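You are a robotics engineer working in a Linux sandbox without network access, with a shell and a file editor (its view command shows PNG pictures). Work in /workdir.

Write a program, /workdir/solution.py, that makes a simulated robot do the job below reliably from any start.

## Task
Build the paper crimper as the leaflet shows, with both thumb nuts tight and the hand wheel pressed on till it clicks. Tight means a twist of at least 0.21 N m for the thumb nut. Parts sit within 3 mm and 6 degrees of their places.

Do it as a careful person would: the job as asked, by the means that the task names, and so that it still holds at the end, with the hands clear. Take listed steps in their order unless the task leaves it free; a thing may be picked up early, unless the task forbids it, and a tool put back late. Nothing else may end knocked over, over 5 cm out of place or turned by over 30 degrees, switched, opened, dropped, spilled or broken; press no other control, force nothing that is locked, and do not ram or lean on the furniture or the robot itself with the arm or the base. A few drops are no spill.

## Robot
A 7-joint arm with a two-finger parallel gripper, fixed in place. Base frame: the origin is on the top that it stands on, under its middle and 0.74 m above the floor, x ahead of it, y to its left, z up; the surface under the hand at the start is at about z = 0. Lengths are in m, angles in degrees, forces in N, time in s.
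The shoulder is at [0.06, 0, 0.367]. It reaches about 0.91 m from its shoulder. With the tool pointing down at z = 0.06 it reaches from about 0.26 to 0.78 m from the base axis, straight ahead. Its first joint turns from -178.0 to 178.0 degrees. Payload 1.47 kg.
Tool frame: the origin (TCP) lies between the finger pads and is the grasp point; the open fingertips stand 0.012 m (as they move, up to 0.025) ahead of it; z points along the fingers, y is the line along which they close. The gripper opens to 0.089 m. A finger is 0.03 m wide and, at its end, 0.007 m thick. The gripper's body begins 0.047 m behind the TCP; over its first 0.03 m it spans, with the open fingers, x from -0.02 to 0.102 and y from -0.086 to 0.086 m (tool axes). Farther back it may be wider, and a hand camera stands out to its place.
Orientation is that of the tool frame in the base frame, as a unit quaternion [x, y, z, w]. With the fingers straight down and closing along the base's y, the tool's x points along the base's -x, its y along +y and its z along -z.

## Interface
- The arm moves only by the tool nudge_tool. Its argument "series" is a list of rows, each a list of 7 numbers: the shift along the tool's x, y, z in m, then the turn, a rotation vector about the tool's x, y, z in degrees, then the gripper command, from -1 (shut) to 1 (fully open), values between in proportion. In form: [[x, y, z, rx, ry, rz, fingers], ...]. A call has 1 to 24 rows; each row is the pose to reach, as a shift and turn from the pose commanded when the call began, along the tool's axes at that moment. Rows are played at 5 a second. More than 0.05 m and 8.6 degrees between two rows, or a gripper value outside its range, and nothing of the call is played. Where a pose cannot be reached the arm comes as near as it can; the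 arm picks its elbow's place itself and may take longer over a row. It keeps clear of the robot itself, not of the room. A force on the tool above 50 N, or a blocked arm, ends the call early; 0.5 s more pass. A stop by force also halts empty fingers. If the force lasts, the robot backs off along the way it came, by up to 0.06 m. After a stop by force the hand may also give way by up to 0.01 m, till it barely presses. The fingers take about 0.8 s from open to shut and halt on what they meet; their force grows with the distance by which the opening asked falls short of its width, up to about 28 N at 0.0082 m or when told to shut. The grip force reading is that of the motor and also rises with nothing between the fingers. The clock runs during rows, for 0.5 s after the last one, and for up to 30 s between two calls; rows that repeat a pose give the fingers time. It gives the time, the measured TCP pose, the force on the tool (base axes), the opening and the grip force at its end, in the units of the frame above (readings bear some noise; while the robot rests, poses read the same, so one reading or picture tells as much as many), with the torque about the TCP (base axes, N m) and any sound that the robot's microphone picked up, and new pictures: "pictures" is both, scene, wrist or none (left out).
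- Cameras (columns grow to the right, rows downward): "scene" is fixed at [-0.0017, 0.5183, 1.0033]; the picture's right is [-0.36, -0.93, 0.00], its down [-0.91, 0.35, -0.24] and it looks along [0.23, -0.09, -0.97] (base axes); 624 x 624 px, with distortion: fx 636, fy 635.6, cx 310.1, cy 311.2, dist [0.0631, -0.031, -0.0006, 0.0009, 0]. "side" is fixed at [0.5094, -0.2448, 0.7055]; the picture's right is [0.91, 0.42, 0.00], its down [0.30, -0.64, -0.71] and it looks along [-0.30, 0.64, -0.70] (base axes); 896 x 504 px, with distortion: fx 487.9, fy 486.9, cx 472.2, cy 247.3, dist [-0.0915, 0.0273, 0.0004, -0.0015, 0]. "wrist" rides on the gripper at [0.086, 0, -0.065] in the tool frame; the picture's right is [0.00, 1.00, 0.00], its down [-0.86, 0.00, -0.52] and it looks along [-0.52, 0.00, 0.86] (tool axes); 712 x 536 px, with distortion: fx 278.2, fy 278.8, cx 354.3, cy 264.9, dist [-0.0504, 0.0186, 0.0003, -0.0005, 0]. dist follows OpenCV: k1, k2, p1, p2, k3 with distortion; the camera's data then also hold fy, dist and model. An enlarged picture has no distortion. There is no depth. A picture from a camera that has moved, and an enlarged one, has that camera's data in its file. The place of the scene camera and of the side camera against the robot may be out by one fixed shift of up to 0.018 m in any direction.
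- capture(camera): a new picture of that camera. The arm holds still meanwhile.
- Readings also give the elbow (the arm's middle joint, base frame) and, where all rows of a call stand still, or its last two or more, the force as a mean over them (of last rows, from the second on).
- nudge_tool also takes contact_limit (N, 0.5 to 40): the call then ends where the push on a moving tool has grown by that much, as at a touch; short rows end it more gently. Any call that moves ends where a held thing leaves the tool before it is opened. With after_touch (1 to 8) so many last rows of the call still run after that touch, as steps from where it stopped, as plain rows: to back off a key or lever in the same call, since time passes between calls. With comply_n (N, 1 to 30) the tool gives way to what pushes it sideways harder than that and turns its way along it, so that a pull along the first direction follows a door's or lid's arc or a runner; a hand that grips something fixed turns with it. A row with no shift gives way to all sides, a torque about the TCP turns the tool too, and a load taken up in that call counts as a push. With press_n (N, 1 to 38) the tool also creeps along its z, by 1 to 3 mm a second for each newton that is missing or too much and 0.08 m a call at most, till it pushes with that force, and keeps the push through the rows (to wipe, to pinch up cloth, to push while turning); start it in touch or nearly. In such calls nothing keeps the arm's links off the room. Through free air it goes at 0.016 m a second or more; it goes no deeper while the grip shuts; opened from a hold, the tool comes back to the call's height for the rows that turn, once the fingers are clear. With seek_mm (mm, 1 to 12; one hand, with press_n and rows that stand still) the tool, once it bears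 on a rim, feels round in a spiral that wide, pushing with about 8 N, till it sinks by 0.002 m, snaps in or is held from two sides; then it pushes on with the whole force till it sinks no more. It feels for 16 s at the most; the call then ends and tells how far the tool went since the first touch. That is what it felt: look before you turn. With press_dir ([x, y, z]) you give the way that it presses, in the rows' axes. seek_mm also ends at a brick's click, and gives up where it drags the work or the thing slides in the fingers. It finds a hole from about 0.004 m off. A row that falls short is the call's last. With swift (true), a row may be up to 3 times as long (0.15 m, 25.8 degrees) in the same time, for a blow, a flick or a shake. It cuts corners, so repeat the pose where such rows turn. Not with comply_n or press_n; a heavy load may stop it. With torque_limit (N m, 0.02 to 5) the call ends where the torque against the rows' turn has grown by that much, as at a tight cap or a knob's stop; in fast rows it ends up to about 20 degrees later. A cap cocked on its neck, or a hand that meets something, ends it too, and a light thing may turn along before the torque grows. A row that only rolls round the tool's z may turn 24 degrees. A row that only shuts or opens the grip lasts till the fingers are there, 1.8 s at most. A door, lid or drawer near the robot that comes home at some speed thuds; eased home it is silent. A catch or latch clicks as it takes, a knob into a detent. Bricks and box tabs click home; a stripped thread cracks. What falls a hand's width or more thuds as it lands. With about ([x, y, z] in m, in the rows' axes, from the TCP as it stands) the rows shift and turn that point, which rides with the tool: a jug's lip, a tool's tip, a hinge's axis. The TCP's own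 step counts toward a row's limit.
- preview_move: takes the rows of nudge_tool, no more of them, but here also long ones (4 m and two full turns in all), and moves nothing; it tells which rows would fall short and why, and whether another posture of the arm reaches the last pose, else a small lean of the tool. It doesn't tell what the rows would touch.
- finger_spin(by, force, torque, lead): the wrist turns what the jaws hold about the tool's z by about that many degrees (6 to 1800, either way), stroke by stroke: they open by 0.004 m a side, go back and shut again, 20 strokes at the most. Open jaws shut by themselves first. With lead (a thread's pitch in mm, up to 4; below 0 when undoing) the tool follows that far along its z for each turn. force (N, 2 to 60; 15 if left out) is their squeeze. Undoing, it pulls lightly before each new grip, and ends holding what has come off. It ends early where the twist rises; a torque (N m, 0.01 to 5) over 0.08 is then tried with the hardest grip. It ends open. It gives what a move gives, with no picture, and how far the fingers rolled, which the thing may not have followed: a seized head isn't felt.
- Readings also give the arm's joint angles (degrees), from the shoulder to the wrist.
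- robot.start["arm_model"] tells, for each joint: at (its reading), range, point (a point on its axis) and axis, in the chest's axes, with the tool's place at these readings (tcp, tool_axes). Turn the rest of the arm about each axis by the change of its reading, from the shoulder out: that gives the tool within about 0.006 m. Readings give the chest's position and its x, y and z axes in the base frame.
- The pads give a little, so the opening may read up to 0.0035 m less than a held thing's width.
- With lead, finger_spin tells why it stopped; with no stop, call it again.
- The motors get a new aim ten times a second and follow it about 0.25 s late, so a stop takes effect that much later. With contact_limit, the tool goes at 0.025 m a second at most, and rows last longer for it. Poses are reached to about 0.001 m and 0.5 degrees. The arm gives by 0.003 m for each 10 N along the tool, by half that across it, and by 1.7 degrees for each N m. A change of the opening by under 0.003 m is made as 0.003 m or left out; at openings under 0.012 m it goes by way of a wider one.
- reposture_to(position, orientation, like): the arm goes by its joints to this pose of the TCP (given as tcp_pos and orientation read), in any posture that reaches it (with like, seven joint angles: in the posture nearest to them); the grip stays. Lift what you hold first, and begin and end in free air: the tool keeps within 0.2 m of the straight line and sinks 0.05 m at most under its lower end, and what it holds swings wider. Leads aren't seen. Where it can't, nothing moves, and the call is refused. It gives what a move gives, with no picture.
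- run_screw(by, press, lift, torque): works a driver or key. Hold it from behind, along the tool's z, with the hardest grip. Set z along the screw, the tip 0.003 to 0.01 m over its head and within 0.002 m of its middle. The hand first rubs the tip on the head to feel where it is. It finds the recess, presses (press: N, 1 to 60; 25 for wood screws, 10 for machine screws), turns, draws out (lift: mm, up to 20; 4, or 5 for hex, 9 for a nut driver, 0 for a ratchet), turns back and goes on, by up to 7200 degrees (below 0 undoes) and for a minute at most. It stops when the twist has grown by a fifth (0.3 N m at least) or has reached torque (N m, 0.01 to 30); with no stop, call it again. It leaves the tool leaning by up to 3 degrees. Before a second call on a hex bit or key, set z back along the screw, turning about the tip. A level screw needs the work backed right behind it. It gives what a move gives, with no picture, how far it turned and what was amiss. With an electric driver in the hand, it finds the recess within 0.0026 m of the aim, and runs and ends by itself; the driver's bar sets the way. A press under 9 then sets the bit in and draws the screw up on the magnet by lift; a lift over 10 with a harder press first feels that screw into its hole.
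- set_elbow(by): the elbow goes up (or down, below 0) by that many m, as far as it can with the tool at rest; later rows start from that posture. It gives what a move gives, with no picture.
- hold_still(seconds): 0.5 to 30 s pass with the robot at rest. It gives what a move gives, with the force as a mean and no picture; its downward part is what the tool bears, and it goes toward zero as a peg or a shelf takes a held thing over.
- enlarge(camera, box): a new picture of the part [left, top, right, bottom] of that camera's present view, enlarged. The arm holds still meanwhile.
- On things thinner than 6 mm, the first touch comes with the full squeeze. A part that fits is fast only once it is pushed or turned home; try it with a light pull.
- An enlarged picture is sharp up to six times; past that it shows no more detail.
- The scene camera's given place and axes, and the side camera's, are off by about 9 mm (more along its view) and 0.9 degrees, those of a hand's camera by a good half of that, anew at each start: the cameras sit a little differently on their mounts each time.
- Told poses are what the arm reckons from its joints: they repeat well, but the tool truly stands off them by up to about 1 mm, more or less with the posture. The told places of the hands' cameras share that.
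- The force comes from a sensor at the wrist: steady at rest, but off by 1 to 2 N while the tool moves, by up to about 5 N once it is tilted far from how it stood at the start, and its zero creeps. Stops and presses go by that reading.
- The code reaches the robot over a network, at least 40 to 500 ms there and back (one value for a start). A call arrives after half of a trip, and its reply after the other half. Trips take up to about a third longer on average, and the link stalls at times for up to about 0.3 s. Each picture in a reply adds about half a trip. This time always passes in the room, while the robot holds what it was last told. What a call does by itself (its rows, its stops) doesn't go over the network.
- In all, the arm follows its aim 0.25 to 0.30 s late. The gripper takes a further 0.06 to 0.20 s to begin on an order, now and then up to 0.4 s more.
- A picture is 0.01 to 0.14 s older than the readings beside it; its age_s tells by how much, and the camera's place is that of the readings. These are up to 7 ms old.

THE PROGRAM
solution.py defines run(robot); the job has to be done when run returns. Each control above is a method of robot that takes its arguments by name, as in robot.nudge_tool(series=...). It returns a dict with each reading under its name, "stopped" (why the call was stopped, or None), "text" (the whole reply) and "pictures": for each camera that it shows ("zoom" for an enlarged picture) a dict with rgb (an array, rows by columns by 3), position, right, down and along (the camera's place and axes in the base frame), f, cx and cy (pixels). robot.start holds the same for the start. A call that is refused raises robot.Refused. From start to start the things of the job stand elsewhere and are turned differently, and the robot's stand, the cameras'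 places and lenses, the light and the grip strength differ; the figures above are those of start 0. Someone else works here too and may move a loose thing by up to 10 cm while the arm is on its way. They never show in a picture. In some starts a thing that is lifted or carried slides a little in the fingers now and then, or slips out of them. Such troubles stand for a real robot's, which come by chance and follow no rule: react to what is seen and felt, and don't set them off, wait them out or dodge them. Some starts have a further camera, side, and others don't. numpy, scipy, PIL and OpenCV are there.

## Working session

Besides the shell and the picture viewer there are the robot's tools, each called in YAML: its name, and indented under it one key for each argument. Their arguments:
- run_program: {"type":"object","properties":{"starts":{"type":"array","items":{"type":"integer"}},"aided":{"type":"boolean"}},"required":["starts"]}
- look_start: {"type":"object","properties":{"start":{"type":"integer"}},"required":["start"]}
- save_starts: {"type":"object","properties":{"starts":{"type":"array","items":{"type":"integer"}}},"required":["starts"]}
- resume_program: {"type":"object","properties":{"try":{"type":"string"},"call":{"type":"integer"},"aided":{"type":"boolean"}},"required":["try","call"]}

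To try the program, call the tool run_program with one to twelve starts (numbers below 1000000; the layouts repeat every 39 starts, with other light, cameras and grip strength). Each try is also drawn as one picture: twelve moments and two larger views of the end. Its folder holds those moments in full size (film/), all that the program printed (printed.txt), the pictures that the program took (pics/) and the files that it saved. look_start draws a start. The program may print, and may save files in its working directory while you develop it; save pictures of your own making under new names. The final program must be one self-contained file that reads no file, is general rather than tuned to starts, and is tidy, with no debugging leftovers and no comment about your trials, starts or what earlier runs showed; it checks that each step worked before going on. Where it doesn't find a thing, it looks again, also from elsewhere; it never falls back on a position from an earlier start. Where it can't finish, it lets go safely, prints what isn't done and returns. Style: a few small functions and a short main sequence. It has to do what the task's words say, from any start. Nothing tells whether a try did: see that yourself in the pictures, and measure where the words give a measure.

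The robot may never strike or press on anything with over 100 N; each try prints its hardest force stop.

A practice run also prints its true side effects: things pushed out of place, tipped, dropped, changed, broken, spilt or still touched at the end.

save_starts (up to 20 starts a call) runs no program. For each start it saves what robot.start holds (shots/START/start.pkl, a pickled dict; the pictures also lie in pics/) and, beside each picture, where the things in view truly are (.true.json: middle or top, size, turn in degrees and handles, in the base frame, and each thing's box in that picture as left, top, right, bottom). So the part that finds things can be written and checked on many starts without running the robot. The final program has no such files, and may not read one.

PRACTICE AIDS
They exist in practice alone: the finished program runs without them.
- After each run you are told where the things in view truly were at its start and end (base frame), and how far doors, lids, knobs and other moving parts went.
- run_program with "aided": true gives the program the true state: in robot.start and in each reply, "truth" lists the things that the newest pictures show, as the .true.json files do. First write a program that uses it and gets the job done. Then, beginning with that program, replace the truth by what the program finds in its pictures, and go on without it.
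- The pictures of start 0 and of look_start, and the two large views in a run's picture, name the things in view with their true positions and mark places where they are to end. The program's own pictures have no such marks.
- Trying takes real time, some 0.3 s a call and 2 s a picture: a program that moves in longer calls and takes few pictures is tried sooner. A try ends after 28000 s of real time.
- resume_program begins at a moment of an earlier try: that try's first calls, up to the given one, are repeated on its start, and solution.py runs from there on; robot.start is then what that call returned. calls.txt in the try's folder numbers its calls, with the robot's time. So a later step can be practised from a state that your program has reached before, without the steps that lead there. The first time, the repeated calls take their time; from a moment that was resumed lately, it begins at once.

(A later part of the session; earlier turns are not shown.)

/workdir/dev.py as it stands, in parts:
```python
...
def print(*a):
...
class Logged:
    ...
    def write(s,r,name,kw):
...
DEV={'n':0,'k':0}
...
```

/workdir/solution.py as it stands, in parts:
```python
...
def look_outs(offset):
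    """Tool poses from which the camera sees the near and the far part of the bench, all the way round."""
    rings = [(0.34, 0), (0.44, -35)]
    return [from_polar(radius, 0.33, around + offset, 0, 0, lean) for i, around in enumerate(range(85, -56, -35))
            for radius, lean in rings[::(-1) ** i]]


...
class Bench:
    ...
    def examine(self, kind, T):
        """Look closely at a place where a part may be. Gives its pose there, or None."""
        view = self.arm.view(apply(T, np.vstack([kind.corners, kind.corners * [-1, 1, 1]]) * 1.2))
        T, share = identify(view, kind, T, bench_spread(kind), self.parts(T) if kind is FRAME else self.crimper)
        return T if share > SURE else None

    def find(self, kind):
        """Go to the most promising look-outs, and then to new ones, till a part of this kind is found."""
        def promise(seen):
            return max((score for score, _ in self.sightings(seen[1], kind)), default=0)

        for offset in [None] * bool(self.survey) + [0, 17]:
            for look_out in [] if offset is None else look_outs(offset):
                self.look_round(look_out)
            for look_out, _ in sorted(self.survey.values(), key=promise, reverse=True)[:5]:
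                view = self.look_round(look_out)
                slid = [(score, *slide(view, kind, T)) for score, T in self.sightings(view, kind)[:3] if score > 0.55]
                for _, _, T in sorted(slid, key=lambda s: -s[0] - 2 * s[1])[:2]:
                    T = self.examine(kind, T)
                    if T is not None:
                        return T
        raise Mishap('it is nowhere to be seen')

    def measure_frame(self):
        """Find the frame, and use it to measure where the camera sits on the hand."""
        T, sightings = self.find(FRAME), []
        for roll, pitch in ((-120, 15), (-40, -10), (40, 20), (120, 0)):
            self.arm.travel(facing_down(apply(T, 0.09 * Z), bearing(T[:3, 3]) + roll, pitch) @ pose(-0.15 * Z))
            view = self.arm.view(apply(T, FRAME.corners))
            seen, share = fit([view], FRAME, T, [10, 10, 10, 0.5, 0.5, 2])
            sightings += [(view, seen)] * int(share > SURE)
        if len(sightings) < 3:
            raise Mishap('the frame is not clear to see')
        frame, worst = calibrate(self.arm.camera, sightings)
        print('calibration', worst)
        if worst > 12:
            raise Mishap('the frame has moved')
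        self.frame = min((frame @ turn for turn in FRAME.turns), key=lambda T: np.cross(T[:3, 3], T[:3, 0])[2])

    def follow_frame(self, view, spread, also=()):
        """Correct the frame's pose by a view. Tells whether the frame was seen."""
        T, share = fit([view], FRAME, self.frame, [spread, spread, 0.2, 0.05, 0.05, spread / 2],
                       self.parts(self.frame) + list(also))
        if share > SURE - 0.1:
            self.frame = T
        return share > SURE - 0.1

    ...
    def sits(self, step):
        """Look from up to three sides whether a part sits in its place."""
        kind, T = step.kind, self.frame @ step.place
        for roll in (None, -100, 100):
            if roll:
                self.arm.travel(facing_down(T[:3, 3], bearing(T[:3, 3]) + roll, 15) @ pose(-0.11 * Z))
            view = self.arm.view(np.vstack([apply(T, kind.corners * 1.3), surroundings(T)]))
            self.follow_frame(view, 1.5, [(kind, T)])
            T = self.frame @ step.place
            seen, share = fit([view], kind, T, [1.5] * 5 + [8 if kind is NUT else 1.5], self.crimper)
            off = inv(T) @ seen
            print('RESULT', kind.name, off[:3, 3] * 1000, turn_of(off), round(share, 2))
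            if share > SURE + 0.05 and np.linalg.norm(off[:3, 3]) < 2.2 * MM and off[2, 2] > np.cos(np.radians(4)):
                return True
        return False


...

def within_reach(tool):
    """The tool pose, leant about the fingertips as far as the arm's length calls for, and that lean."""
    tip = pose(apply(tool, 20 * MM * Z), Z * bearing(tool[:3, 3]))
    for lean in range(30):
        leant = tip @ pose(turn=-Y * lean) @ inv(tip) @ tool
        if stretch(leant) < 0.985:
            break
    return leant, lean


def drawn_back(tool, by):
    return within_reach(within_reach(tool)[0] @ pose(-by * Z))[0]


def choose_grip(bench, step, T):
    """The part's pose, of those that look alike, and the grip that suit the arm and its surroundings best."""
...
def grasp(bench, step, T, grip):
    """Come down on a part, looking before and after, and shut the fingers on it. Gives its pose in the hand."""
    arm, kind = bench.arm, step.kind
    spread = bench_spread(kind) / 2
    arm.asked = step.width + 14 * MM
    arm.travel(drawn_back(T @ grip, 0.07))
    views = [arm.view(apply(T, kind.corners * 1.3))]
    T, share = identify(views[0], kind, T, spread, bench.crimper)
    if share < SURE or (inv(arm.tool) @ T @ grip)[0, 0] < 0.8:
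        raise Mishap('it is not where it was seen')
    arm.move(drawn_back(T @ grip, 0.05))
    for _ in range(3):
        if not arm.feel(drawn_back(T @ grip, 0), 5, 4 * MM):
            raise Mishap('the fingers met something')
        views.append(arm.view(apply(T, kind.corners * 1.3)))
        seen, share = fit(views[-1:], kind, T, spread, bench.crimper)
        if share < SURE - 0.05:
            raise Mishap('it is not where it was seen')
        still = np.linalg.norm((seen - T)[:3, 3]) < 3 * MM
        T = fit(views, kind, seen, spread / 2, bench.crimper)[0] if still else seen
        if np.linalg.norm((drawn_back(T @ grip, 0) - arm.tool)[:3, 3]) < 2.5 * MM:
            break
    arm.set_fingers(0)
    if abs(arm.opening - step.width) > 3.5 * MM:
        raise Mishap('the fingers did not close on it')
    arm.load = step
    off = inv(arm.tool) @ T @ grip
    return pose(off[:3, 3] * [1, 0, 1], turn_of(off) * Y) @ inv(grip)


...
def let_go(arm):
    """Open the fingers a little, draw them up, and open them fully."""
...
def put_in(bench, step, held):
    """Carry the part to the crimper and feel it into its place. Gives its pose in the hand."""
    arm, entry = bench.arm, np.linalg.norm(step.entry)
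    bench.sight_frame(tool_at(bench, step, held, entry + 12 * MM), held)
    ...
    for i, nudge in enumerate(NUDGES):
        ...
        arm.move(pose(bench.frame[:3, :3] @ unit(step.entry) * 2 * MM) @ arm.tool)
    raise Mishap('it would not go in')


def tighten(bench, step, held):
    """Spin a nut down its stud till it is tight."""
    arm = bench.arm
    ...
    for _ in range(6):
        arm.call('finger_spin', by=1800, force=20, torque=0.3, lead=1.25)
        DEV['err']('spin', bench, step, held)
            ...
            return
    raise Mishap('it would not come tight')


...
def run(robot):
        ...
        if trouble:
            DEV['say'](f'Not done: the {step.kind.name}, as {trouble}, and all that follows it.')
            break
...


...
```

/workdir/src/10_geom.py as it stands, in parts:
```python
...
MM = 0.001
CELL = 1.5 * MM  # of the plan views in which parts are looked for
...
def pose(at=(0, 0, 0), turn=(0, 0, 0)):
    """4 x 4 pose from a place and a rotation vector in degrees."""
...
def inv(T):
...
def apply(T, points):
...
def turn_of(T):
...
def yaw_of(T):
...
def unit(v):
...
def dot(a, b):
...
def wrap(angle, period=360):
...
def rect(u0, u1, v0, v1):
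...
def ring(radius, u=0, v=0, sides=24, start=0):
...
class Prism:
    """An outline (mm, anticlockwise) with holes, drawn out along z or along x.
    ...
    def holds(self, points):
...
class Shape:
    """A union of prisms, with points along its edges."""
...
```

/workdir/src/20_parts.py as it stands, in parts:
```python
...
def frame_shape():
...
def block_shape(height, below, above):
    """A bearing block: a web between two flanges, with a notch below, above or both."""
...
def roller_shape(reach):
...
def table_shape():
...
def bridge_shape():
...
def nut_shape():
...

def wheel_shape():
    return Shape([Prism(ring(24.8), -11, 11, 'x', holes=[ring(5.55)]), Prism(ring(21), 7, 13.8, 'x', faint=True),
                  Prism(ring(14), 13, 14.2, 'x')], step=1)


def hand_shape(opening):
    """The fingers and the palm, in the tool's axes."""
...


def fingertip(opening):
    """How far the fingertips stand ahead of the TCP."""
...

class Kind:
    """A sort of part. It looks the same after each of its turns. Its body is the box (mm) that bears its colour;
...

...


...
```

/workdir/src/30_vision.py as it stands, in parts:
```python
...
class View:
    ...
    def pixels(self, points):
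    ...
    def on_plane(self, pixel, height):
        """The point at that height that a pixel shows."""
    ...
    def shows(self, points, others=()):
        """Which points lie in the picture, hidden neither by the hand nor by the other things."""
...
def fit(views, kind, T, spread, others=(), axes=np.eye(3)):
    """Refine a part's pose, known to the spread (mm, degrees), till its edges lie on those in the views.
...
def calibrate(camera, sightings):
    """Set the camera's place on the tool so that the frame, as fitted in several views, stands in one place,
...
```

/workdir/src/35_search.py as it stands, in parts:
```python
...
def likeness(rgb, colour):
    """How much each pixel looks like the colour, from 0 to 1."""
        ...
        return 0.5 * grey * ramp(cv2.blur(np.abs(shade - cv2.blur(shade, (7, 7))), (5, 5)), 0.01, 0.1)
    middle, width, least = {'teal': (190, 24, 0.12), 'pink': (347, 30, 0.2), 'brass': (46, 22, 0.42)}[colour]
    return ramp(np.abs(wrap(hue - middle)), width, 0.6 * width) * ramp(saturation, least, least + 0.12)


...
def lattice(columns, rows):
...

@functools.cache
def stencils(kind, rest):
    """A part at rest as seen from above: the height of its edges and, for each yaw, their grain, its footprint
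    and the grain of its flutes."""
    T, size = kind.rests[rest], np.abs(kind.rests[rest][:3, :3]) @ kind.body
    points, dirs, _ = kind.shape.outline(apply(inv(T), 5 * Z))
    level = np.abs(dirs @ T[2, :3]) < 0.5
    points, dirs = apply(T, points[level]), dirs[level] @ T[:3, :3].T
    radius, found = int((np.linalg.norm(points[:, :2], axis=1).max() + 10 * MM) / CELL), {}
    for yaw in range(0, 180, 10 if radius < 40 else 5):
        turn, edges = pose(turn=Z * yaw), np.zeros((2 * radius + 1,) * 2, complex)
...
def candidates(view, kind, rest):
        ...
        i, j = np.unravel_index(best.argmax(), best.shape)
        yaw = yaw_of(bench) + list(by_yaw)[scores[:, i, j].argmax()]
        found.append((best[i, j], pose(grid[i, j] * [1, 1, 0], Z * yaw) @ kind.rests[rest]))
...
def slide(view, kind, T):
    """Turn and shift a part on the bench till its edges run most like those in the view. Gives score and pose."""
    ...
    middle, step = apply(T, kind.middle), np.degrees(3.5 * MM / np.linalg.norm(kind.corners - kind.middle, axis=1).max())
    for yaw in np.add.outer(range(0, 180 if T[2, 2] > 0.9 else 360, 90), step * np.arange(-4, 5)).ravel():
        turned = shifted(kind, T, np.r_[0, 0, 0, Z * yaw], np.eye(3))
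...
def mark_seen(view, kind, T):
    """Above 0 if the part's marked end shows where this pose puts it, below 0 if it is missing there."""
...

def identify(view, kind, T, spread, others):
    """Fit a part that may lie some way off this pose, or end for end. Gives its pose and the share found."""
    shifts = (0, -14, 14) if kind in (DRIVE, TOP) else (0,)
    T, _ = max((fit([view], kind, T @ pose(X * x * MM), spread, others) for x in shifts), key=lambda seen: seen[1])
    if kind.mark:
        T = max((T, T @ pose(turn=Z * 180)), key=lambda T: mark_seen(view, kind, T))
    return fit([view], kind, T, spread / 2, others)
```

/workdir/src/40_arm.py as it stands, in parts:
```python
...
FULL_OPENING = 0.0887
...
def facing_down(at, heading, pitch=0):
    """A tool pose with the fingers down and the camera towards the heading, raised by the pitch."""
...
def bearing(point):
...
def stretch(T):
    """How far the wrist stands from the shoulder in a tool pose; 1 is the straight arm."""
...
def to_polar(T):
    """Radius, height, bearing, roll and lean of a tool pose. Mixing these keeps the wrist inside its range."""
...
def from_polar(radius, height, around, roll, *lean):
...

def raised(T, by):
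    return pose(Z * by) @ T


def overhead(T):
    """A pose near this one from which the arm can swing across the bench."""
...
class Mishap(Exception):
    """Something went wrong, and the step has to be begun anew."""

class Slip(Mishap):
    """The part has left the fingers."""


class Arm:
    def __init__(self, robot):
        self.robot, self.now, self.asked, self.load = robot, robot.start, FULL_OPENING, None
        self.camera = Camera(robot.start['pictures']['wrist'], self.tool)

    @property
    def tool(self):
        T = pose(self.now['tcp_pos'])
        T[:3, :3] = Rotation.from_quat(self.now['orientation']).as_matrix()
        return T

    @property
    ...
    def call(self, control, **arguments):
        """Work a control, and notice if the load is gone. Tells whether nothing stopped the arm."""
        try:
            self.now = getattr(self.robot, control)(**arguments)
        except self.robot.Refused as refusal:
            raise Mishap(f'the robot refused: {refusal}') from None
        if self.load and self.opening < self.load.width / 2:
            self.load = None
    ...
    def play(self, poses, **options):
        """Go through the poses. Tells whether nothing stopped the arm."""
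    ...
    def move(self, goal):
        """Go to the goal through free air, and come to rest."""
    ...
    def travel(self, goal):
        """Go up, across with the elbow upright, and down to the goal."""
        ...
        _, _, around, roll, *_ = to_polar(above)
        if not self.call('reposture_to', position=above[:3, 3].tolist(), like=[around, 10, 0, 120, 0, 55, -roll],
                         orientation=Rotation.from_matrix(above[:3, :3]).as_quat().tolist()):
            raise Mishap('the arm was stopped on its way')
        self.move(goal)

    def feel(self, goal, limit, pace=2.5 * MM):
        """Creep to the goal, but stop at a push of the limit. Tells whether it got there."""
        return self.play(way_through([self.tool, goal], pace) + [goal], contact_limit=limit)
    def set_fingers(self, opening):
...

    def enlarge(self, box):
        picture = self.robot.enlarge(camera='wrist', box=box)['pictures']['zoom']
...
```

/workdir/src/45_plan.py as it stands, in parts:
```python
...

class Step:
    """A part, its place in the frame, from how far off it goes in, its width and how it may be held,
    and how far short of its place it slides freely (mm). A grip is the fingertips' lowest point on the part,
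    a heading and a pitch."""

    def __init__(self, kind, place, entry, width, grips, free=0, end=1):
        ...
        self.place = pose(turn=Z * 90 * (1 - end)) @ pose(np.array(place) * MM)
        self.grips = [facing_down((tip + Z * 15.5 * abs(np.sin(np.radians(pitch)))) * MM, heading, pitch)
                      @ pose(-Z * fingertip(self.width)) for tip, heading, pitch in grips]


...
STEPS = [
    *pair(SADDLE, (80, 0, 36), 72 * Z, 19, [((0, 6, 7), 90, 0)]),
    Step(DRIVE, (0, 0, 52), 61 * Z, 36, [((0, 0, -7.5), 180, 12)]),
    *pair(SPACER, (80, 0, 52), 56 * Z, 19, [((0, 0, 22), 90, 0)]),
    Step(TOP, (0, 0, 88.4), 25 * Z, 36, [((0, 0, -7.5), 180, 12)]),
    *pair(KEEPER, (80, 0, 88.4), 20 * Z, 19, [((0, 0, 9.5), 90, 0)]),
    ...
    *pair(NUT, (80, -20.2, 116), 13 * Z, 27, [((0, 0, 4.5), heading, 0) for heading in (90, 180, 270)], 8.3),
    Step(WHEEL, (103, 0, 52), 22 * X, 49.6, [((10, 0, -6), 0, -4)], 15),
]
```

```bash
cd /workdir; python3 - <<'E'
s=open('src/20_parts.py').read()
a=s.index('def wheel_shape'); b=s.index('def hand_shape')
s=s[:a]+'''def wheel_shape():
    return Shape([Prism(ring(25, sides=16), -11.2, 11.2, 'x', holes=[ring(5.55)]),
                  Prism(ring(21), 10, 14.4, 'x', faint=True), Prism(ring(14.2), 14.5, 14.7, 'x')], step=1)


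'''+s[b:]
s=s[:s.index('class Kind:')]+'''def turns_about(axis, count):
    return [pose(turn=axis * 360 * i / count) for i in range(count)]


class Kind:
    """A sort of part. It looks the same after turns about z and rolls about x, so many to the circle, and may
    have fallen over by a quarter turn about an axis. Its body is the box (mm) that bears its colour;
    what lies beyond its mark along x tells its two ends apart."""

    def __init__(self, name, shape, colour, turns, rolls=1, falls=None, body=None, mark=None):
        self.name, self.shape, self.colour, self.mark = name, shape, colour, mark
        low, high = shape.points.min(0), shape.points.max(0)
        self.size, self.middle = high - low, Z * (low + high) / 2
        self.body = self.size if body is None else np.array(body) * MM
        self.corners = np.array(np.meshgrid(*zip(low, high))).reshape(3, -1).T
        self.turns = [self.about(turn @ roll) for turn in turns_about(Z, turns) for roll in turns_about(X, rolls)]
        self.rests = [self.stood(pose(turn=turn)) for turn in ([0 * Z] if falls is None else [0 * Z, 90 * falls])]

    def about(self, turn):
        return pose(self.middle) @ turn @ pose(-self.middle)

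    def stood(self, turn, at=(0, 0, 0)):
        """The pose in which the part, so turned, rests on a tray or the mat."""
        T = turn @ pose(-self.middle)
        return pose([at[0], at[1], 3 * MM - apply(T, self.shape.points)[:, 2].min()]) @ T

    def box(self, T, scale):
        """The corners of a box round the part, whichever way round it lies."""
        return apply(T, self.middle + scale * np.vstack([self.corners - self.middle, self.middle - self.corners]))

    def uprightness(self, T):
        return max((T @ turn)[2, 2] for turn in self.turns)


FRAME = Kind('crimper frame', frame_shape(), 'teal', 2)
SADDLE = Kind('brass saddle', block_shape(16, False, True), 'brass', 2, falls=X)
SPACER = Kind('white spacer', block_shape(36.4, True, True), 'white', 2, 2, falls=Y)
KEEPER = Kind('black keeper', block_shape(19, True, False), 'black', 2, falls=X)
DRIVE = Kind('drive roller', roller_shape(114), 'steel', 1, 18, body=(100, 36, 36), mark=96)
TOP = Kind('top roller', roller_shape(92), 'pink', 2, 18, body=(100, 36, 36))
TABLE = Kind('feed table', table_shape(), 'white', 2, falls=X)
BRIDGE = Kind('crimper bridge', bridge_shape(), 'teal', 2)
NUT = Kind('thumb nut', nut_shape(), 'brass', 12, falls=X)
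WHEEL = Kind('hand wheel', wheel_shape(), 'black', 1, 16, falls=Y, mark=14.4)
'''
open('src/20_parts.py','w').write(s)

s=open('src/35_search.py').read()
s=s.replace('''@functools.cache
def candidates(view, kind, rest):
    """Scores and poses of the places on the bench that look most like a part at rest, by edges and colour."""
    height, by_yaw = stencils(kind, rest)
    bench = pose(view.on_plane(view.size / 2, height), Z * yaw_of(view.eye))
    grid = apply(bench, lattice(230, 190))
    uv = view.pixels(grid).astype(np.float32)
    plan = cv2.remap(view.rgb, uv, None, cv2.INTER_LINEAR, borderMode=cv2.BORDER_REPLICATE)
    known = ((uv > 0) & (uv < view.size)).all(2)
''','''def plan_view(view, height):
    """The view laid out on a level plane: its cells' places, their colours, and which of them are in the view."""
    grid = apply(pose(view.on_plane(view.size / 2, height), Z * yaw_of(view.eye)), lattice(230, 190))
    uv = view.pixels(grid).astype(np.float32)
    plan = cv2.remap(view.rgb, uv, None, cv2.INTER_LINEAR, borderMode=cv2.BORDER_REPLICATE)
    return grid, plan, ((uv > 0) & (uv < view.size)).all(2)


def roomiest(view):
    """How much room there is on the bare cutting mat, and where."""
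    grid, plan, known = plan_view(view, 2 * MM)
    room = cv2.distanceTransform(np.uint8(known & (cv2.blur(likeness(plan, 'green'), (5, 5)) > 0.4)), cv2.DIST_L2, 5)
    room = np.minimum(room * CELL, np.linalg.norm(grid, axis=2) - 0.27)
    return room.max(), grid.reshape(-1, 3)[room.argmax()]


@functools.cache
def candidates(view, kind, rest):
    """Scores and poses of the places on the bench that look most like a part at rest, by edges and colour."""
    height, by_yaw = stencils(kind, rest)
    grid, plan, known = plan_view(view, height)
''')
s=s.replace("yaw = yaw_of(bench) + list","yaw = yaw_of(view.eye) + list")
s=s.replace("""    middle, width, least = {'teal': (190, 24, 0.12), 'pink': (347, 30, 0.2), 'brass': (46, 22, 0.42)}[colour]""","""    middle, width, least = {'teal': (190, 24, 0.12), 'pink': (347, 30, 0.2), 'brass': (46, 22, 0.42),
                            'green': (148, 32, 0.1)}[colour]""")
s=s.replace("range(0, 180 if T[2, 2] > 0.9 else 360, 90)","(0, 90)")
s=s[:s.index('def identify')]+'''def identify(view, kind, T, spread, others):
    """Fit a part that may lie some way off this pose, or end for end. Gives its pose and the share found."""
    shifts = (0, -14, 14) if kind in (DRIVE, TOP) else (0,)
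    T, _ = max((fit([view], kind, T @ pose(X * x * MM), spread, others) for x in shifts), key=lambda seen: seen[1])
    if kind.mark:
        T = max((T, T @ pose(turn=Z * 180)), key=lambda T: mark_seen(view, kind, T))
    return fit([view], kind, T, spread / 2, others)


@functools.cache
def look_alikes(kind):
    """The turns of a part after which it fills the same box but is not the same."""
    found = []
    for matrix in sorted(Rotation.create_group('O').as_matrix(), key=lambda matrix: -np.trace(matrix)):
        turn = kind.about(pose(turn=Rotation.from_matrix(matrix).as_rotvec(degrees=True)))
        known = any(np.allclose(turn, other @ same, atol=1e-6) for other in found for same in kind.turns)
        if not known and np.allclose(np.abs(matrix) @ kind.size, kind.size, atol=5 * MM, rtol=0):
            found.append(turn)
    return found


def which_way_up(views, kind, T, spread, others):
    """Fit a part that may have fallen on any side. Gives its pose and the share found."""
    return max((fit(views, kind, T @ turn, spread, others) for turn in look_alikes(kind)), key=lambda seen: seen[1])
'''
open('src/35_search.py','w').write(s)

s=open('src/40_arm.py').read()
s=s.replace('''def raised(T, by):''','''def within_reach(tool):
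    """The tool pose, leant about the fingertips as far as the arm's length calls for."""
    tip = pose(apply(tool, 20 * MM * Z), Z * bearing(tool[:3, 3]))
    for lean in range(30):
        leant = tip @ pose(turn=-Y * lean) @ inv(tip) @ tool
        if stretch(leant) < 0.985:
            break
    return leant


def drawn_back(tool, by):
    return within_reach(within_reach(tool) @ pose(-by * Z))


def raised(T, by):''')
s=s.replace('''def raised(T, by):
    return pose(Z * by) @ T
''','''def raised(tool, by):
    return within_reach(pose(Z * by) @ tool)
''')
s=s.replace('''class Slip(Mishap):
    """The part has left the fingers."""


class Arm:
    def __init__(self, robot):
        self.robot, self.now, self.asked, self.load = robot, robot.start, FULL_OPENING, None
''','''class Slip(Mishap):
    """The part has left the fingers."""


class Load:
    """A part in the fingers: its width there, its pose in the hand, and the pose that it was taken from."""

    def __init__(self, kind, width, held, source):
        self.kind, self.width, self.held, self.source = kind, width, held, source


class Arm:
    def __init__(self, robot):
        self.robot, self.now, self.asked, self.load, self.heard = robot, robot.start, FULL_OPENING, None, ''
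''')
s=s.replace('''        except self.robot.Refused as refusal:
            raise Mishap(f'the robot refused: {refusal}') from None
''','''        except self.robot.Refused:
            return False
        self.heard += str(self.now.get('heard', ''))
''')
s=s.replace('''        """Work a control, and notice if the load is gone. Tells whether nothing stopped the arm."""''','''        """Work a control, listen, and notice if the load is gone. Tells whether the arm did as it was asked."""''')
s=s.replace('''        if not self.call('reposture_to', position=above[:3, 3].tolist(), like=[around, 10, 0, 120, 0, 55, -roll],
                         orientation=Rotation.from_matrix(above[:3, :3]).as_quat().tolist()):
            raise Mishap('the arm was stopped on its way')
        self.move(goal)''','''        if not self.call('reposture_to', position=above[:3, 3].tolist(), like=[around, 10, 0, 120, 0, 55, -roll],
                         orientation=Rotation.from_matrix(above[:3, :3]).as_quat().tolist()):
            self.move(above)
        if goal is not above:
            self.move(goal)
        else:
            self.play([goal] * 2)''')
s=s.replace('''    def enlarge(self, box):''','''    def let_go(self):
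        """Open the fingers a little, draw them up, and open them fully."""
        self.set_fingers(self.opening + 9 * MM)
        self.move(raised(self.tool, max(0.04, 0.165 - self.tool[2, 3])))
        self.asked = FULL_OPENING
        self.move(raised(self.tool, 0.03))

    def enlarge(self, box):''')
open('src/40_arm.py','w').write(s)

s=open('src/45_plan.py').read()
s=s.replace('''a heading and a pitch."""''','''a heading, a pitch and a roll about the part's x."""''')
s=s.replace('''        self.grips = [facing_down((tip + Z * 15.5 * abs(np.sin(np.radians(pitch)))) * MM, heading, pitch)
                      @ pose(-Z * fingertip(self.width)) for tip, heading, pitch in grips]
''','''        self.grips = [self.grip(*grip) for grip in grips]

    def grip(self, tip, heading, pitch, roll=0):
        middle = (tip + Z * HALF_FINGER * abs(np.sin(np.radians(pitch)))) * MM
        return pose(turn=X * roll) @ facing_down(middle, heading, pitch) @ pose(-Z * fingertip(self.width))
''')
s=s.replace("-7.5), 180","-6.8), 180")
s=s.replace("Step(WHEEL, (103, 0, 52), 22 * X, 49.6, [((10, 0, -6), 0, -4)], 15)","Step(WHEEL, (106.9, 0, 52), 18.5 * X, 49.6, [((9.5, 0, -6), 0, -4, roll) for roll in (0, 22.5, -22.5)], 10)")
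s=s.replace("class Step:","HALF_FINGER = 15.5  # mm\n\n\nclass Step:")
open('src/45_plan.py','w').write(s)
E
cat > src/50_bench.py <<'E'


# ---------------------------------------------------------------- the bench

SURE = 0.6  # the share of a part's edges that must be found where it is taken to be
LEVEL, ANYHOW = np.array([5, 5, 2, 0.5, 0.5, 6]), np.array([5, 5, 5, 8, 8, 6])  # how far off a sighting may be


def look_outs(offset):
    """Tool poses from which the camera sees the near and the far part of the bench, all the way round."""
    rings = [(0.34, 0), (0.44, -35)]
    return [from_polar(radius, 0.33, around + offset, 0, 0, lean) for i, around in enumerate(range(85, -56, -35))
            for radius, lean in rings[::(-1) ** i]]


def surroundings(T):
    """Points round a place, for a view that shows some of what is near it."""
    return T[:3, 3] + 0.05 * np.array([X, Y, -X, -Y])


class Bench:
    """What is known of the bench: the frame's pose, the steps done, the views from the look-outs,
    the kinds of part that may have fallen over, and the spot on the mat where those are stood up."""

    def __init__(self, arm):
        self.arm, self.frame, self.done, self.survey, self.upset, self.spot = arm, None, [], {}, set(), None

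    def parts(self, frame):
        return [(step.kind, frame @ step.place) for step in self.done]

    @property
    def crimper(self):
        return [] if self.frame is None else [(FRAME, self.frame)] + self.parts(self.frame)

    def spread(self, kind):
        return ANYHOW if kind is TABLE or kind in self.upset else LEVEL

    def look_round(self, look_out):
        self.arm.asked = 0 if self.arm.load else FULL_OPENING
        self.arm.travel(look_out)
        view = self.arm.enlarge([110, 0, 602, 325])
        self.survey[look_out.tobytes()] = look_out, view
        return view

    def look_near(self, point):
        """Renew the view that shows a point best."""
        return self.look_round(min(self.survey.values(), key=lambda seen: np.linalg.norm(
            seen[1].pixels(point * [1, 1, 0]) - seen[1].size / 2))[0])

    def close_up(self, kind, T, roll):
        """A view of a part from close by, from the side that the roll gives."""
        at = apply(T, kind.middle)
        self.arm.travel(drawn_back(facing_down(at, bearing(at) + roll, 5), 0.15))
        return self.arm.view(kind.box(T, 1.5))

    def sightings(self, view, kind, misses):
        """Scores and poses of what looks like this kind in a view and has not twice proved to be something else."""
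        found = [seen for rest in range(len(kind.rests) if kind in self.upset else 1)
                 for seen in candidates(view, kind, rest)]
        shown = view.shows(np.array([apply(T, kind.middle) for _, T in found]), self.crimper * (kind is not FRAME))
        return sorted(((score, T) for (score, T), free in zip(found, shown) if free and score > 0.5
                       and sum(np.linalg.norm((T - miss)[:2, 3]) < 0.03 for miss in misses) < 2),
                      key=lambda seen: -seen[0])

    def examine(self, kind, T):
        """Look closely at a place where a part may be. Gives its pose there, or None."""
        view, others = self.arm.view(kind.box(T, 1.2)), self.parts(T) if kind is FRAME else self.crimper
        if kind in self.upset and not kind.mark:
            T, _ = which_way_up([view], kind, T, LEVEL, others)
        T, share = identify(view, kind, T, self.spread(kind), others)
        plain = kind is FRAME or view.shows(apply(T, kind.corners), others).mean() > 0.5
        return T if plain and share > SURE else None

    def find(self, kind):
        """Go to the most promising look-outs, and then to new ones, till a part of this kind is found."""
        def promise(seen):
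            return max((score for score, _ in self.sightings(seen[1], kind, misses)), default=0)

        misses = []
        for offset in [None] * bool(self.survey) + [0, 17]:
            for look_out in [] if offset is None else look_outs(offset):
                self.look_round(look_out)
            left = list(self.survey.values())
            for _ in range(4):
                left.sort(key=promise)
                view = self.look_round(left.pop()[0])
                slid = [(score, *slide(view, kind, T)) for score, T in self.sightings(view, kind, misses)[:4]]
                for _, _, sighted in sorted(slid, key=lambda seen: -seen[0] - 2 * seen[1])[:3]:
                    T = self.examine(kind, sighted)
                    if T is not None:
                        return T
                    misses.append(sighted)
            self.upset |= {kind} - {FRAME}
        raise Mishap('it is nowhere to be seen')

    def inspect(self, kind, T):
        """Look from two sides how a part lies that may have fallen over."""
        views = [self.close_up(kind, T, -50)]
        T, _ = identify(views[0], kind, T, ANYHOW, self.crimper)
        views.append(self.close_up(kind, T, 50))
        T, share = identify(views[1], kind, T, ANYHOW / 2, self.crimper)
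        if not kind.mark:
            T, share = which_way_up(views, kind, T, ANYHOW / 2, self.crimper)
        if share < SURE:
            raise Mishap('it is not where it was seen')
        return T

    def measure_frame(self):
        """Find the frame, and use it to measure where the camera sits on the hand."""
        T, sightings = self.find(FRAME), []
        for roll, pitch in ((-120, 15), (-40, -10), (40, 20), (120, 0)):
            self.arm.travel(facing_down(apply(T, 0.09 * Z), bearing(T[:3, 3]) + roll, pitch) @ pose(-0.15 * Z))
            view = self.arm.view(apply(T, FRAME.corners))
            seen, share = fit([view], FRAME, T, [10, 10, 10, 0.5, 0.5, 2])
            sightings += [(view, seen)] * int(share > SURE)
        if len(sightings) < 3:
            raise Mishap('it is not clear to see')
        frame, worst = calibrate(self.arm.camera, sightings)
        print('calibration', worst)
        if worst > 12:
            self.arm.camera.mount = self.arm.camera.told
            raise Mishap('it has moved')
        self.frame = min((frame @ turn for turn in FRAME.turns), key=lambda T: np.cross(T[:3, 3], T[:3, 0])[2])

    def follow_frame(self, view, spread, also=()):
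        """Correct the frame's pose by a view. Tells whether the frame was seen."""
        T, share = fit([view], FRAME, self.frame, [spread, spread, 0.2, 0.05, 0.05, spread / 2],
                       self.parts(self.frame) + list(also))
        if share > SURE - 0.1:
            self.frame = T
        return share > SURE - 0.1

    def sight_frame(self, step):
        """Look for the frame from above a part's place, then from beside it, then all over the bench."""
        load = self.arm.load
        for _ in range(3):
            for aside in (0, 0.12):
                tool = self.frame @ pose(step.entry + aside * Y) @ step.place @ inv(load.held if load else step.grips[0])
                self.arm.travel(overhead(tool))
                view = self.arm.view(apply(self.frame, FRAME.corners))
                if self.follow_frame(view, 4, [(load.kind, view.tool @ load.held)] if load else []):
                    return
            T = self.find(FRAME)
            self.frame = max((T @ turn for turn in FRAME.turns), key=lambda T: T[:3, 0] @ self.frame[:3, 0])
        raise Mishap('the frame is not where it was seen')

    def off_place(self, step, view, shorts=(0,), spread=1.5):
        """A part's pose against its place as a view shows it, or None if it isn't about there."""
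        kind, spread = step.kind, [spread] * 5 + [8 if step.kind is NUT else spread]
        self.follow_frame(view, 1.5, [(kind, self.frame @ step.place)])
        T, share = max((fit([view], kind, self.frame @ pose(short * step.entry) @ step.place, spread, self.crimper)
                        for short in shorts), key=lambda seen: seen[1])
        off = inv(self.frame @ step.place) @ T
        print('RESULT', kind.name, off[:3, 3] * 1000, turn_of(off), round(share, 2))
        return off if share > SURE + 0.08 else None

    def sits(self, step):
        """Look from up to three sides whether a part sits in its place."""
        T = self.frame @ step.place
        view = self.arm.view(np.vstack([step.kind.box(T, 1.3), surroundings(T)]))
        return seated(self.off_place(step, view)) or any(
            seated(self.off_place(step, self.close_up(step.kind, T, roll))) for roll in (-100, 100))


def seated(off):
    return off is not None and np.linalg.norm(off[:3, 3]) < 2.3 * MM and off[2, 2] > np.cos(np.radians(4.5))
E
cat > src/55_job.py <<'E'


# ---------------------------------------------------------------- picking

HAND_ROOM = [Prism(rect(-26, 26, -80, 80), -120, -42), Prism(rect(20, 106, -22, 22), -100, -44),
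             Prism(rect(-72, -20, -45, 45), -150, -84), Prism(rect(-20, 20, -55, 55), -42, -8)]


def tilt(tool):
    return np.degrees(np.arccos(np.clip(-tool[2, 2], -1, 1)))


def strain(tool):
    """How badly a tool pose suits the arm."""
    roll, reach = abs(to_polar(tool)[3]), stretch(tool)
    return 100 * (roll > 160) + roll / 100 + 200 * max(0, 0.35 - reach) + 300 * max(0, reach - 0.96) + 5 * reach


def clashes(bench, tool):
    points = apply(inv(tool), np.vstack([apply(T, kind.shape.points) for kind, T in bench.crimper]))
    return any(prism.holds(points).any() for prism in HAND_ROOM)


def choose_grip(bench, step, poses, blocked):
    """Of a part's poses that look alike and of its grips, those that suit the arm and the surroundings best."""
    def cost(option):
        rank, T, grip = option
        return (strain(T @ grip) + strain(bench.frame @ step.place @ grip) + 0.5 * rank + 0.2 * tilt(T)
                + 100 * clashes(bench, within_reach(T @ grip)) + 30 * hindered(T @ grip, blocked))

    level = [T for T in poses if T[2, 2] > 0.8]
    return min(((rank, T, grip) for T in level for rank, grip in enumerate(step.grips)), key=cost)[1:]


def hindered(tool, blocked):
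    """How often the fingers have met something on their way to this pose."""
    return sum(np.allclose(tool[:3, :3], other[:3, :3], atol=0.15) and np.allclose(tool[:3, 3], other[:3, 3], atol=4 * MM)
               for other in blocked)


def grasp(bench, kind, T, grip, width):
    """Come down on a part, looking before and after, and shut the fingers on it."""
    arm, spread = bench.arm, bench.spread(kind) / 2
    arm.asked = width + 14 * MM
    arm.travel(drawn_back(T @ grip, 0.07))
    views = [arm.view(kind.box(T, 1.3))]
    seen, share = identify(views[0], kind, T, spread, bench.crimper)
    if share < SURE or seen[:3, 0] @ T[:3, 0] < 0.8:
        raise Mishap('it is not where it was seen')
    T = seen
    arm.move(drawn_back(T @ grip, 0.05))
    for _ in range(3):
        goal = within_reach(T @ grip)
        if not arm.feel(goal, 5, 4 * MM) and np.linalg.norm((goal - arm.tool)[:3, 3]) > 4 * MM:
            arm.blocked.append(T @ grip)
            raise Mishap('the fingers met something')
        views.append(arm.view(kind.box(T, 1.3)))
        seen, share = fit(views[-1:], kind, T, spread, bench.crimper)
        if share < SURE - 0.05:
            raise Mishap('it is not where it was seen')
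        still = np.linalg.norm((seen - T)[:3, 3]) < 3 * MM
        T = fit(views, kind, seen, spread / 2, bench.crimper)[0] if still else seen
        if np.linalg.norm((within_reach(T @ grip) - arm.tool)[:3, 3]) < 2.5 * MM:
            break
    arm.set_fingers(0)
    if abs(arm.opening - width) > 3.5 * MM:
        raise Mishap('the fingers did not close on it')
    off = inv(arm.tool) @ T @ grip
    arm.load = Load(kind, width, pose(off[:3, 3] * [1, 0, 1], turn_of(off) * Y) @ inv(grip), T)


def set_down(bench, T):
    """Stand the load on the bench in this pose, let go, and look at it."""
    arm = bench.arm
    goal = within_reach(T @ inv(arm.load.held))
    arm.travel(raised(goal, 0.04))
    arm.feel(raised(goal, 4 * MM), 4)
    arm.feel(raised(goal, -3 * MM), 3, 1 * MM)
    arm.let_go()
    bench.look_near(T[:3, 3])


def tipping_grip(kind, T, heading, pitches):
    """A grip from this heading that goes as deep as it can while the fingertips stay off the bench at
    both pitches, and the width of the part in it."""
    tool = facing_down(apply(T, kind.middle), heading, pitches[0])
    points = apply(inv(tool) @ T, kind.shape.points)
    ups = np.array([[np.sin(p), 0, -np.cos(p)] for p in np.radians(pitches)])
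    floors = (points @ ups.T).min(0) + 2.5 * MM

    def depth(x):
        corners = x + HALF_FINGER * MM * np.array([[-1], [1]])
        return min(12 * MM, np.min((floors - corners * ups[:, 0]) / ups[:, 2]))

    x = max(np.arange(-9, 10) * MM, key=lambda x: depth(x) - 0.2 * abs(x))
    width = np.ptp(points[:, 1])
    return inv(T) @ tool @ pose([x, 0, depth(x) - fingertip(width)]), width


def turn_over(bench, kind, T):
    """Bring a fallen part to a free spot on the mat; if it is there, give it a quarter turn towards upright."""
    arm, at = bench.arm, apply(T, kind.middle)
    headings = [yaw_of(T @ turn @ quarter) - 90 for turn in kind.turns
                for quarter in (pose(), pose(turn=Z * 90), pose(turn=Z * 180), pose(turn=-Z * 90))
                if abs((T @ turn @ quarter)[2, 0]) < 0.3 and np.abs(quarter[:3, 0]) @ kind.size < 0.07]

    def tipped(heading, angle):
        return pose(turn=facing_down(at, heading)[:3, 1] * angle) @ pose(turn=turn_of(T))

    def cost(heading, pitch):
        tool = facing_down(at + 20 * MM * Z, heading, pitch)
        return strain(tool) + 100 * clashes(bench, tool)

    righting = [h for h in headings if kind.uprightness(tipped(h, 90)) > kind.uprightness(T) + 0.5]
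    if not righting:
        raise Mishap('it lies so that it cannot be stood up')
    heading = min(righting, key=lambda h: cost(h, -20))
    if bench.spot is not None and np.linalg.norm((at - bench.spot)[:2]) < 0.05 and cost(heading, -20) < 100:
        pitches, taken = (-20, 60), heading
    else:
        look_out, _ = max(bench.survey.values(), key=lambda seen: roomiest(seen[1])[0])
        bench.spot, pitches = roomiest(bench.look_round(look_out))[1], (0, 0)
        taken = min(headings, key=lambda h: cost(h, 0) + 30 * hindered(T @ tipping_grip(kind, T, h, pitches)[0], arm.blocked))
    grasp(bench, kind, T, *tipping_grip(kind, T, taken, pitches))
    arm.move(raised(arm.tool, 0.06))
    away = 125 * np.sign(wrap(bearing(bench.frame[:3, 3]) - bearing(bench.spot))) + bearing(bench.spot)
    yaw = away - heading if pitches[1] else bearing(bench.spot) + (wrap(away - bearing(bench.spot)) + wrap(taken - heading) * 0) * 0.5 - heading
    set_down(bench, kind.stood(pose(turn=Z * yaw) @ tipped(heading, pitches[1] - pitches[0]), bench.spot))


def fetch(bench, step):
    """Find a part, stand it up if it has fallen over, and lift it."""
    arm, kind = bench.arm, step.kind
    for _ in range(6):
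        T = bench.find(kind)
        T = bench.inspect(kind, T) if kind in bench.upset else T
        if kind.uprightness(T) > 0.85:
            grasp(bench, kind, *choose_grip(bench, step, [T @ turn for turn in kind.turns], arm.blocked), step.width)
            return arm.move(raised(arm.tool, 0.06))
        turn_over(bench, kind, T)
    raise Mishap('it would not stand up')


# ---------------------------------------------------------------- fitting

NUDGES = np.array([(0, 0), (0, -0.7), (0, 0.7), (-0.8, 0), (0.8, 0), *ring(1.4, sides=7), *ring(0.6, sides=4, start=45)]) * MM


def follow_load(bench, view):
    """Correct the load's pose in the hand by a view; it may have slid since it was last seen."""
    load = bench.arm.load
    near, far = (fit([view], load.kind, view.tool @ load.held, [slid, 0.3, slid, 0.5, 2 * slid, 0.5],
                     bench.crimper, view.tool[:3, :3]) for slid in (1.5, 5))
    T, share = far if far[1] > near[1] + 0.08 else near
    if share > SURE - 0.15:
        load.held = inv(view.tool) @ T


def tool_at(bench, step, short, nudge=(0, 0)):
    """The tool pose that holds the load so far short of its place, and nudged across its way."""
    way = unit(step.entry)
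    shift = short * way + nudge[0] * np.cross(Y, way) + nudge[1] * Y
    return bench.frame @ pose(shift) @ step.place @ inv(bench.arm.load.held)


def short_of(bench, step, held):
    """How far a part so held stands from its place, along its way in."""
    return dot(apply(inv(bench.frame), (bench.arm.tool @ held)[:3, 3]) - step.place[:3, 3], unit(step.entry))


def backed_out(bench, step, by):
    return pose(bench.frame[:3, :3] @ unit(step.entry) * by) @ bench.arm.tool


def carry(bench, step):
    """Take the load to above its place."""
    arm = bench.arm
    bench.sight_frame(step)
    follow_load(bench, arm.view(step.kind.box(arm.tool @ arm.load.held, 1.5)))
    arm.move(overhead(tool_at(bench, step, np.linalg.norm(step.entry) + 12 * MM)))


def aim(bench, step):
    """Hold the load before its place and look at both."""
    arm = bench.arm
    arm.move(tool_at(bench, step, np.linalg.norm(step.entry) + 12 * MM))
    T = arm.tool @ arm.load.held
    view = arm.view(np.vstack([step.kind.box(T, 1.2), surroundings(T)]))
    follow_load(bench, view)
    bench.follow_frame(view, 1, [(step.kind, view.tool @ arm.load.held)])


def put_in(bench, step):
    """Feel the load into its place, a little to one side each time that it catches."""
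    arm = bench.arm
    for i, nudge in enumerate(NUDGES):
        if i % 4 == 0:
            aim(bench, step)
            short = np.linalg.norm(step.entry) + 1 * MM
        arm.move(tool_at(bench, step, short + 2 * MM, nudge))
        DEV['err']('entry', bench, step, arm.load.held)
        for left, pace in ((4 * MM, 2.5 * MM), (-0.7 * MM, 1 * MM)):
            if short > step.free + left and not arm.feel(tool_at(bench, step, step.free + left, nudge), 7, pace):
                break
        short = short_of(bench, step, arm.load.held)
        DEV['err']('end', bench, step, arm.load.held)
        if short < step.free + 1.8 * MM:
            return
        arm.move(backed_out(bench, step, 2 * MM))
    aim(bench, step)
    raise Mishap('it would not go in')


def tighten(bench, step):
    """Spin a nut down its stud till it is tight."""
    arm, held = bench.arm, bench.arm.load.held
    arm.load = None
    for _ in range(6):
        arm.call('finger_spin', by=1800, force=20, torque=0.3, lead=1.25)
        DEV['err']('spin', bench, step, held)
        if 'twist' in (arm.now['stopped'] or '') and short_of(bench, step, held) < 2.5 * MM:
            return
    raise Mishap('it would not come tight')


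def press_on(bench, step):
    """Push the wheel along its shaft till it clicks. If no click is heard, try it with a light pull."""
    arm = bench.arm
    for beyond in np.array([0, 1.5, 3, 4.5]) * MM:
        arm.feel(backed_out(bench, step, -short_of(bench, step, arm.load.held) - beyond), 18, 1 * MM)
        DEV['err']('press', bench, step, arm.load.held)
        if 'snap' in arm.heard or 'click' in arm.heard:
            return arm.move(backed_out(bench, step, beyond))
    if arm.feel(backed_out(bench, step, 10 * MM), 4, 1 * MM):
        aim(bench, step)
        raise Mishap('it would not click on')


def do(bench, step, again):
    """Carry out one step of the leaflet and see that it worked. At a second go the part may be in or near its place."""
    arm, kind, off = bench.arm, step.kind, None
    if again:
        bench.sight_frame(step)
        off = bench.off_place(step, bench.close_up(kind, bench.frame @ step.place, -100), (0, 0.5, 1), 3)
    if off is None:
        fetch(bench, step)
        carry(bench, step)
    elif seated(off) and kind not in (NUT, WHEEL):
        return
    else:
        grasp(bench, kind, *choose_grip(bench, step, [bench.frame @ step.place @ off], arm.blocked), step.width)
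    arm.heard = ''
    if off is None or short_of(bench, step, arm.load.held) > step.free + 1.8 * MM:
        put_in(bench, step)
    if kind is NUT:
        tighten(bench, step)
    if kind is WHEEL:
        press_on(bench, step)
    arm.let_go()
    if not bench.sits(step):
        raise Mishap('it does not sit in its place')


def recover(bench, kind, mishap):
    """Put back what is held, get the fingers clear, and look where a part has fallen."""
    arm = bench.arm
    if arm.load:
        set_down(bench, arm.load.source)
    else:
        arm.let_go()
    if isinstance(mishap, Slip):
        bench.look_near(arm.tool[:3, 3])
    bench.upset |= {kind} - {FRAME}


def persist(bench, kind, action):
    """Try an action a few times. Gives the last mishap, or None when it has worked."""
    trouble = None
    for _ in range(6):
        try:
            if trouble:
                recover(bench, kind, trouble)
            return action(trouble is not None)
        except Mishap as mishap:
            trouble = mishap
            print('MISHAP', mishap)
    return trouble


def run(robot):
    bench = Bench(Arm(robot))
    persist(bench, FRAME, lambda again: bench.measure_frame())
    for step in STEPS:
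        DEV['state'](bench, step)
        trouble = persist(bench, step.kind, functools.partial(do, bench, step))
        if trouble:
            DEV['say'](f'Not done: the {step.kind.name}, as {trouble}, and all that follows it.')
            recover(bench, step.kind, trouble)
            break
        bench.done.append(step)
    bench.arm.travel(look_outs(0)[0])
E
sed -i "s/self.robot, self.now, self.asked, self.load, self.heard = robot, robot.start, FULL_OPENING, None, ''/self.robot, self.now, self.asked = robot, robot.start, FULL_OPENING\n        self.load, self.heard, self.blocked = None, '', []/" src/40_arm.py
```

```text
(no output)
```

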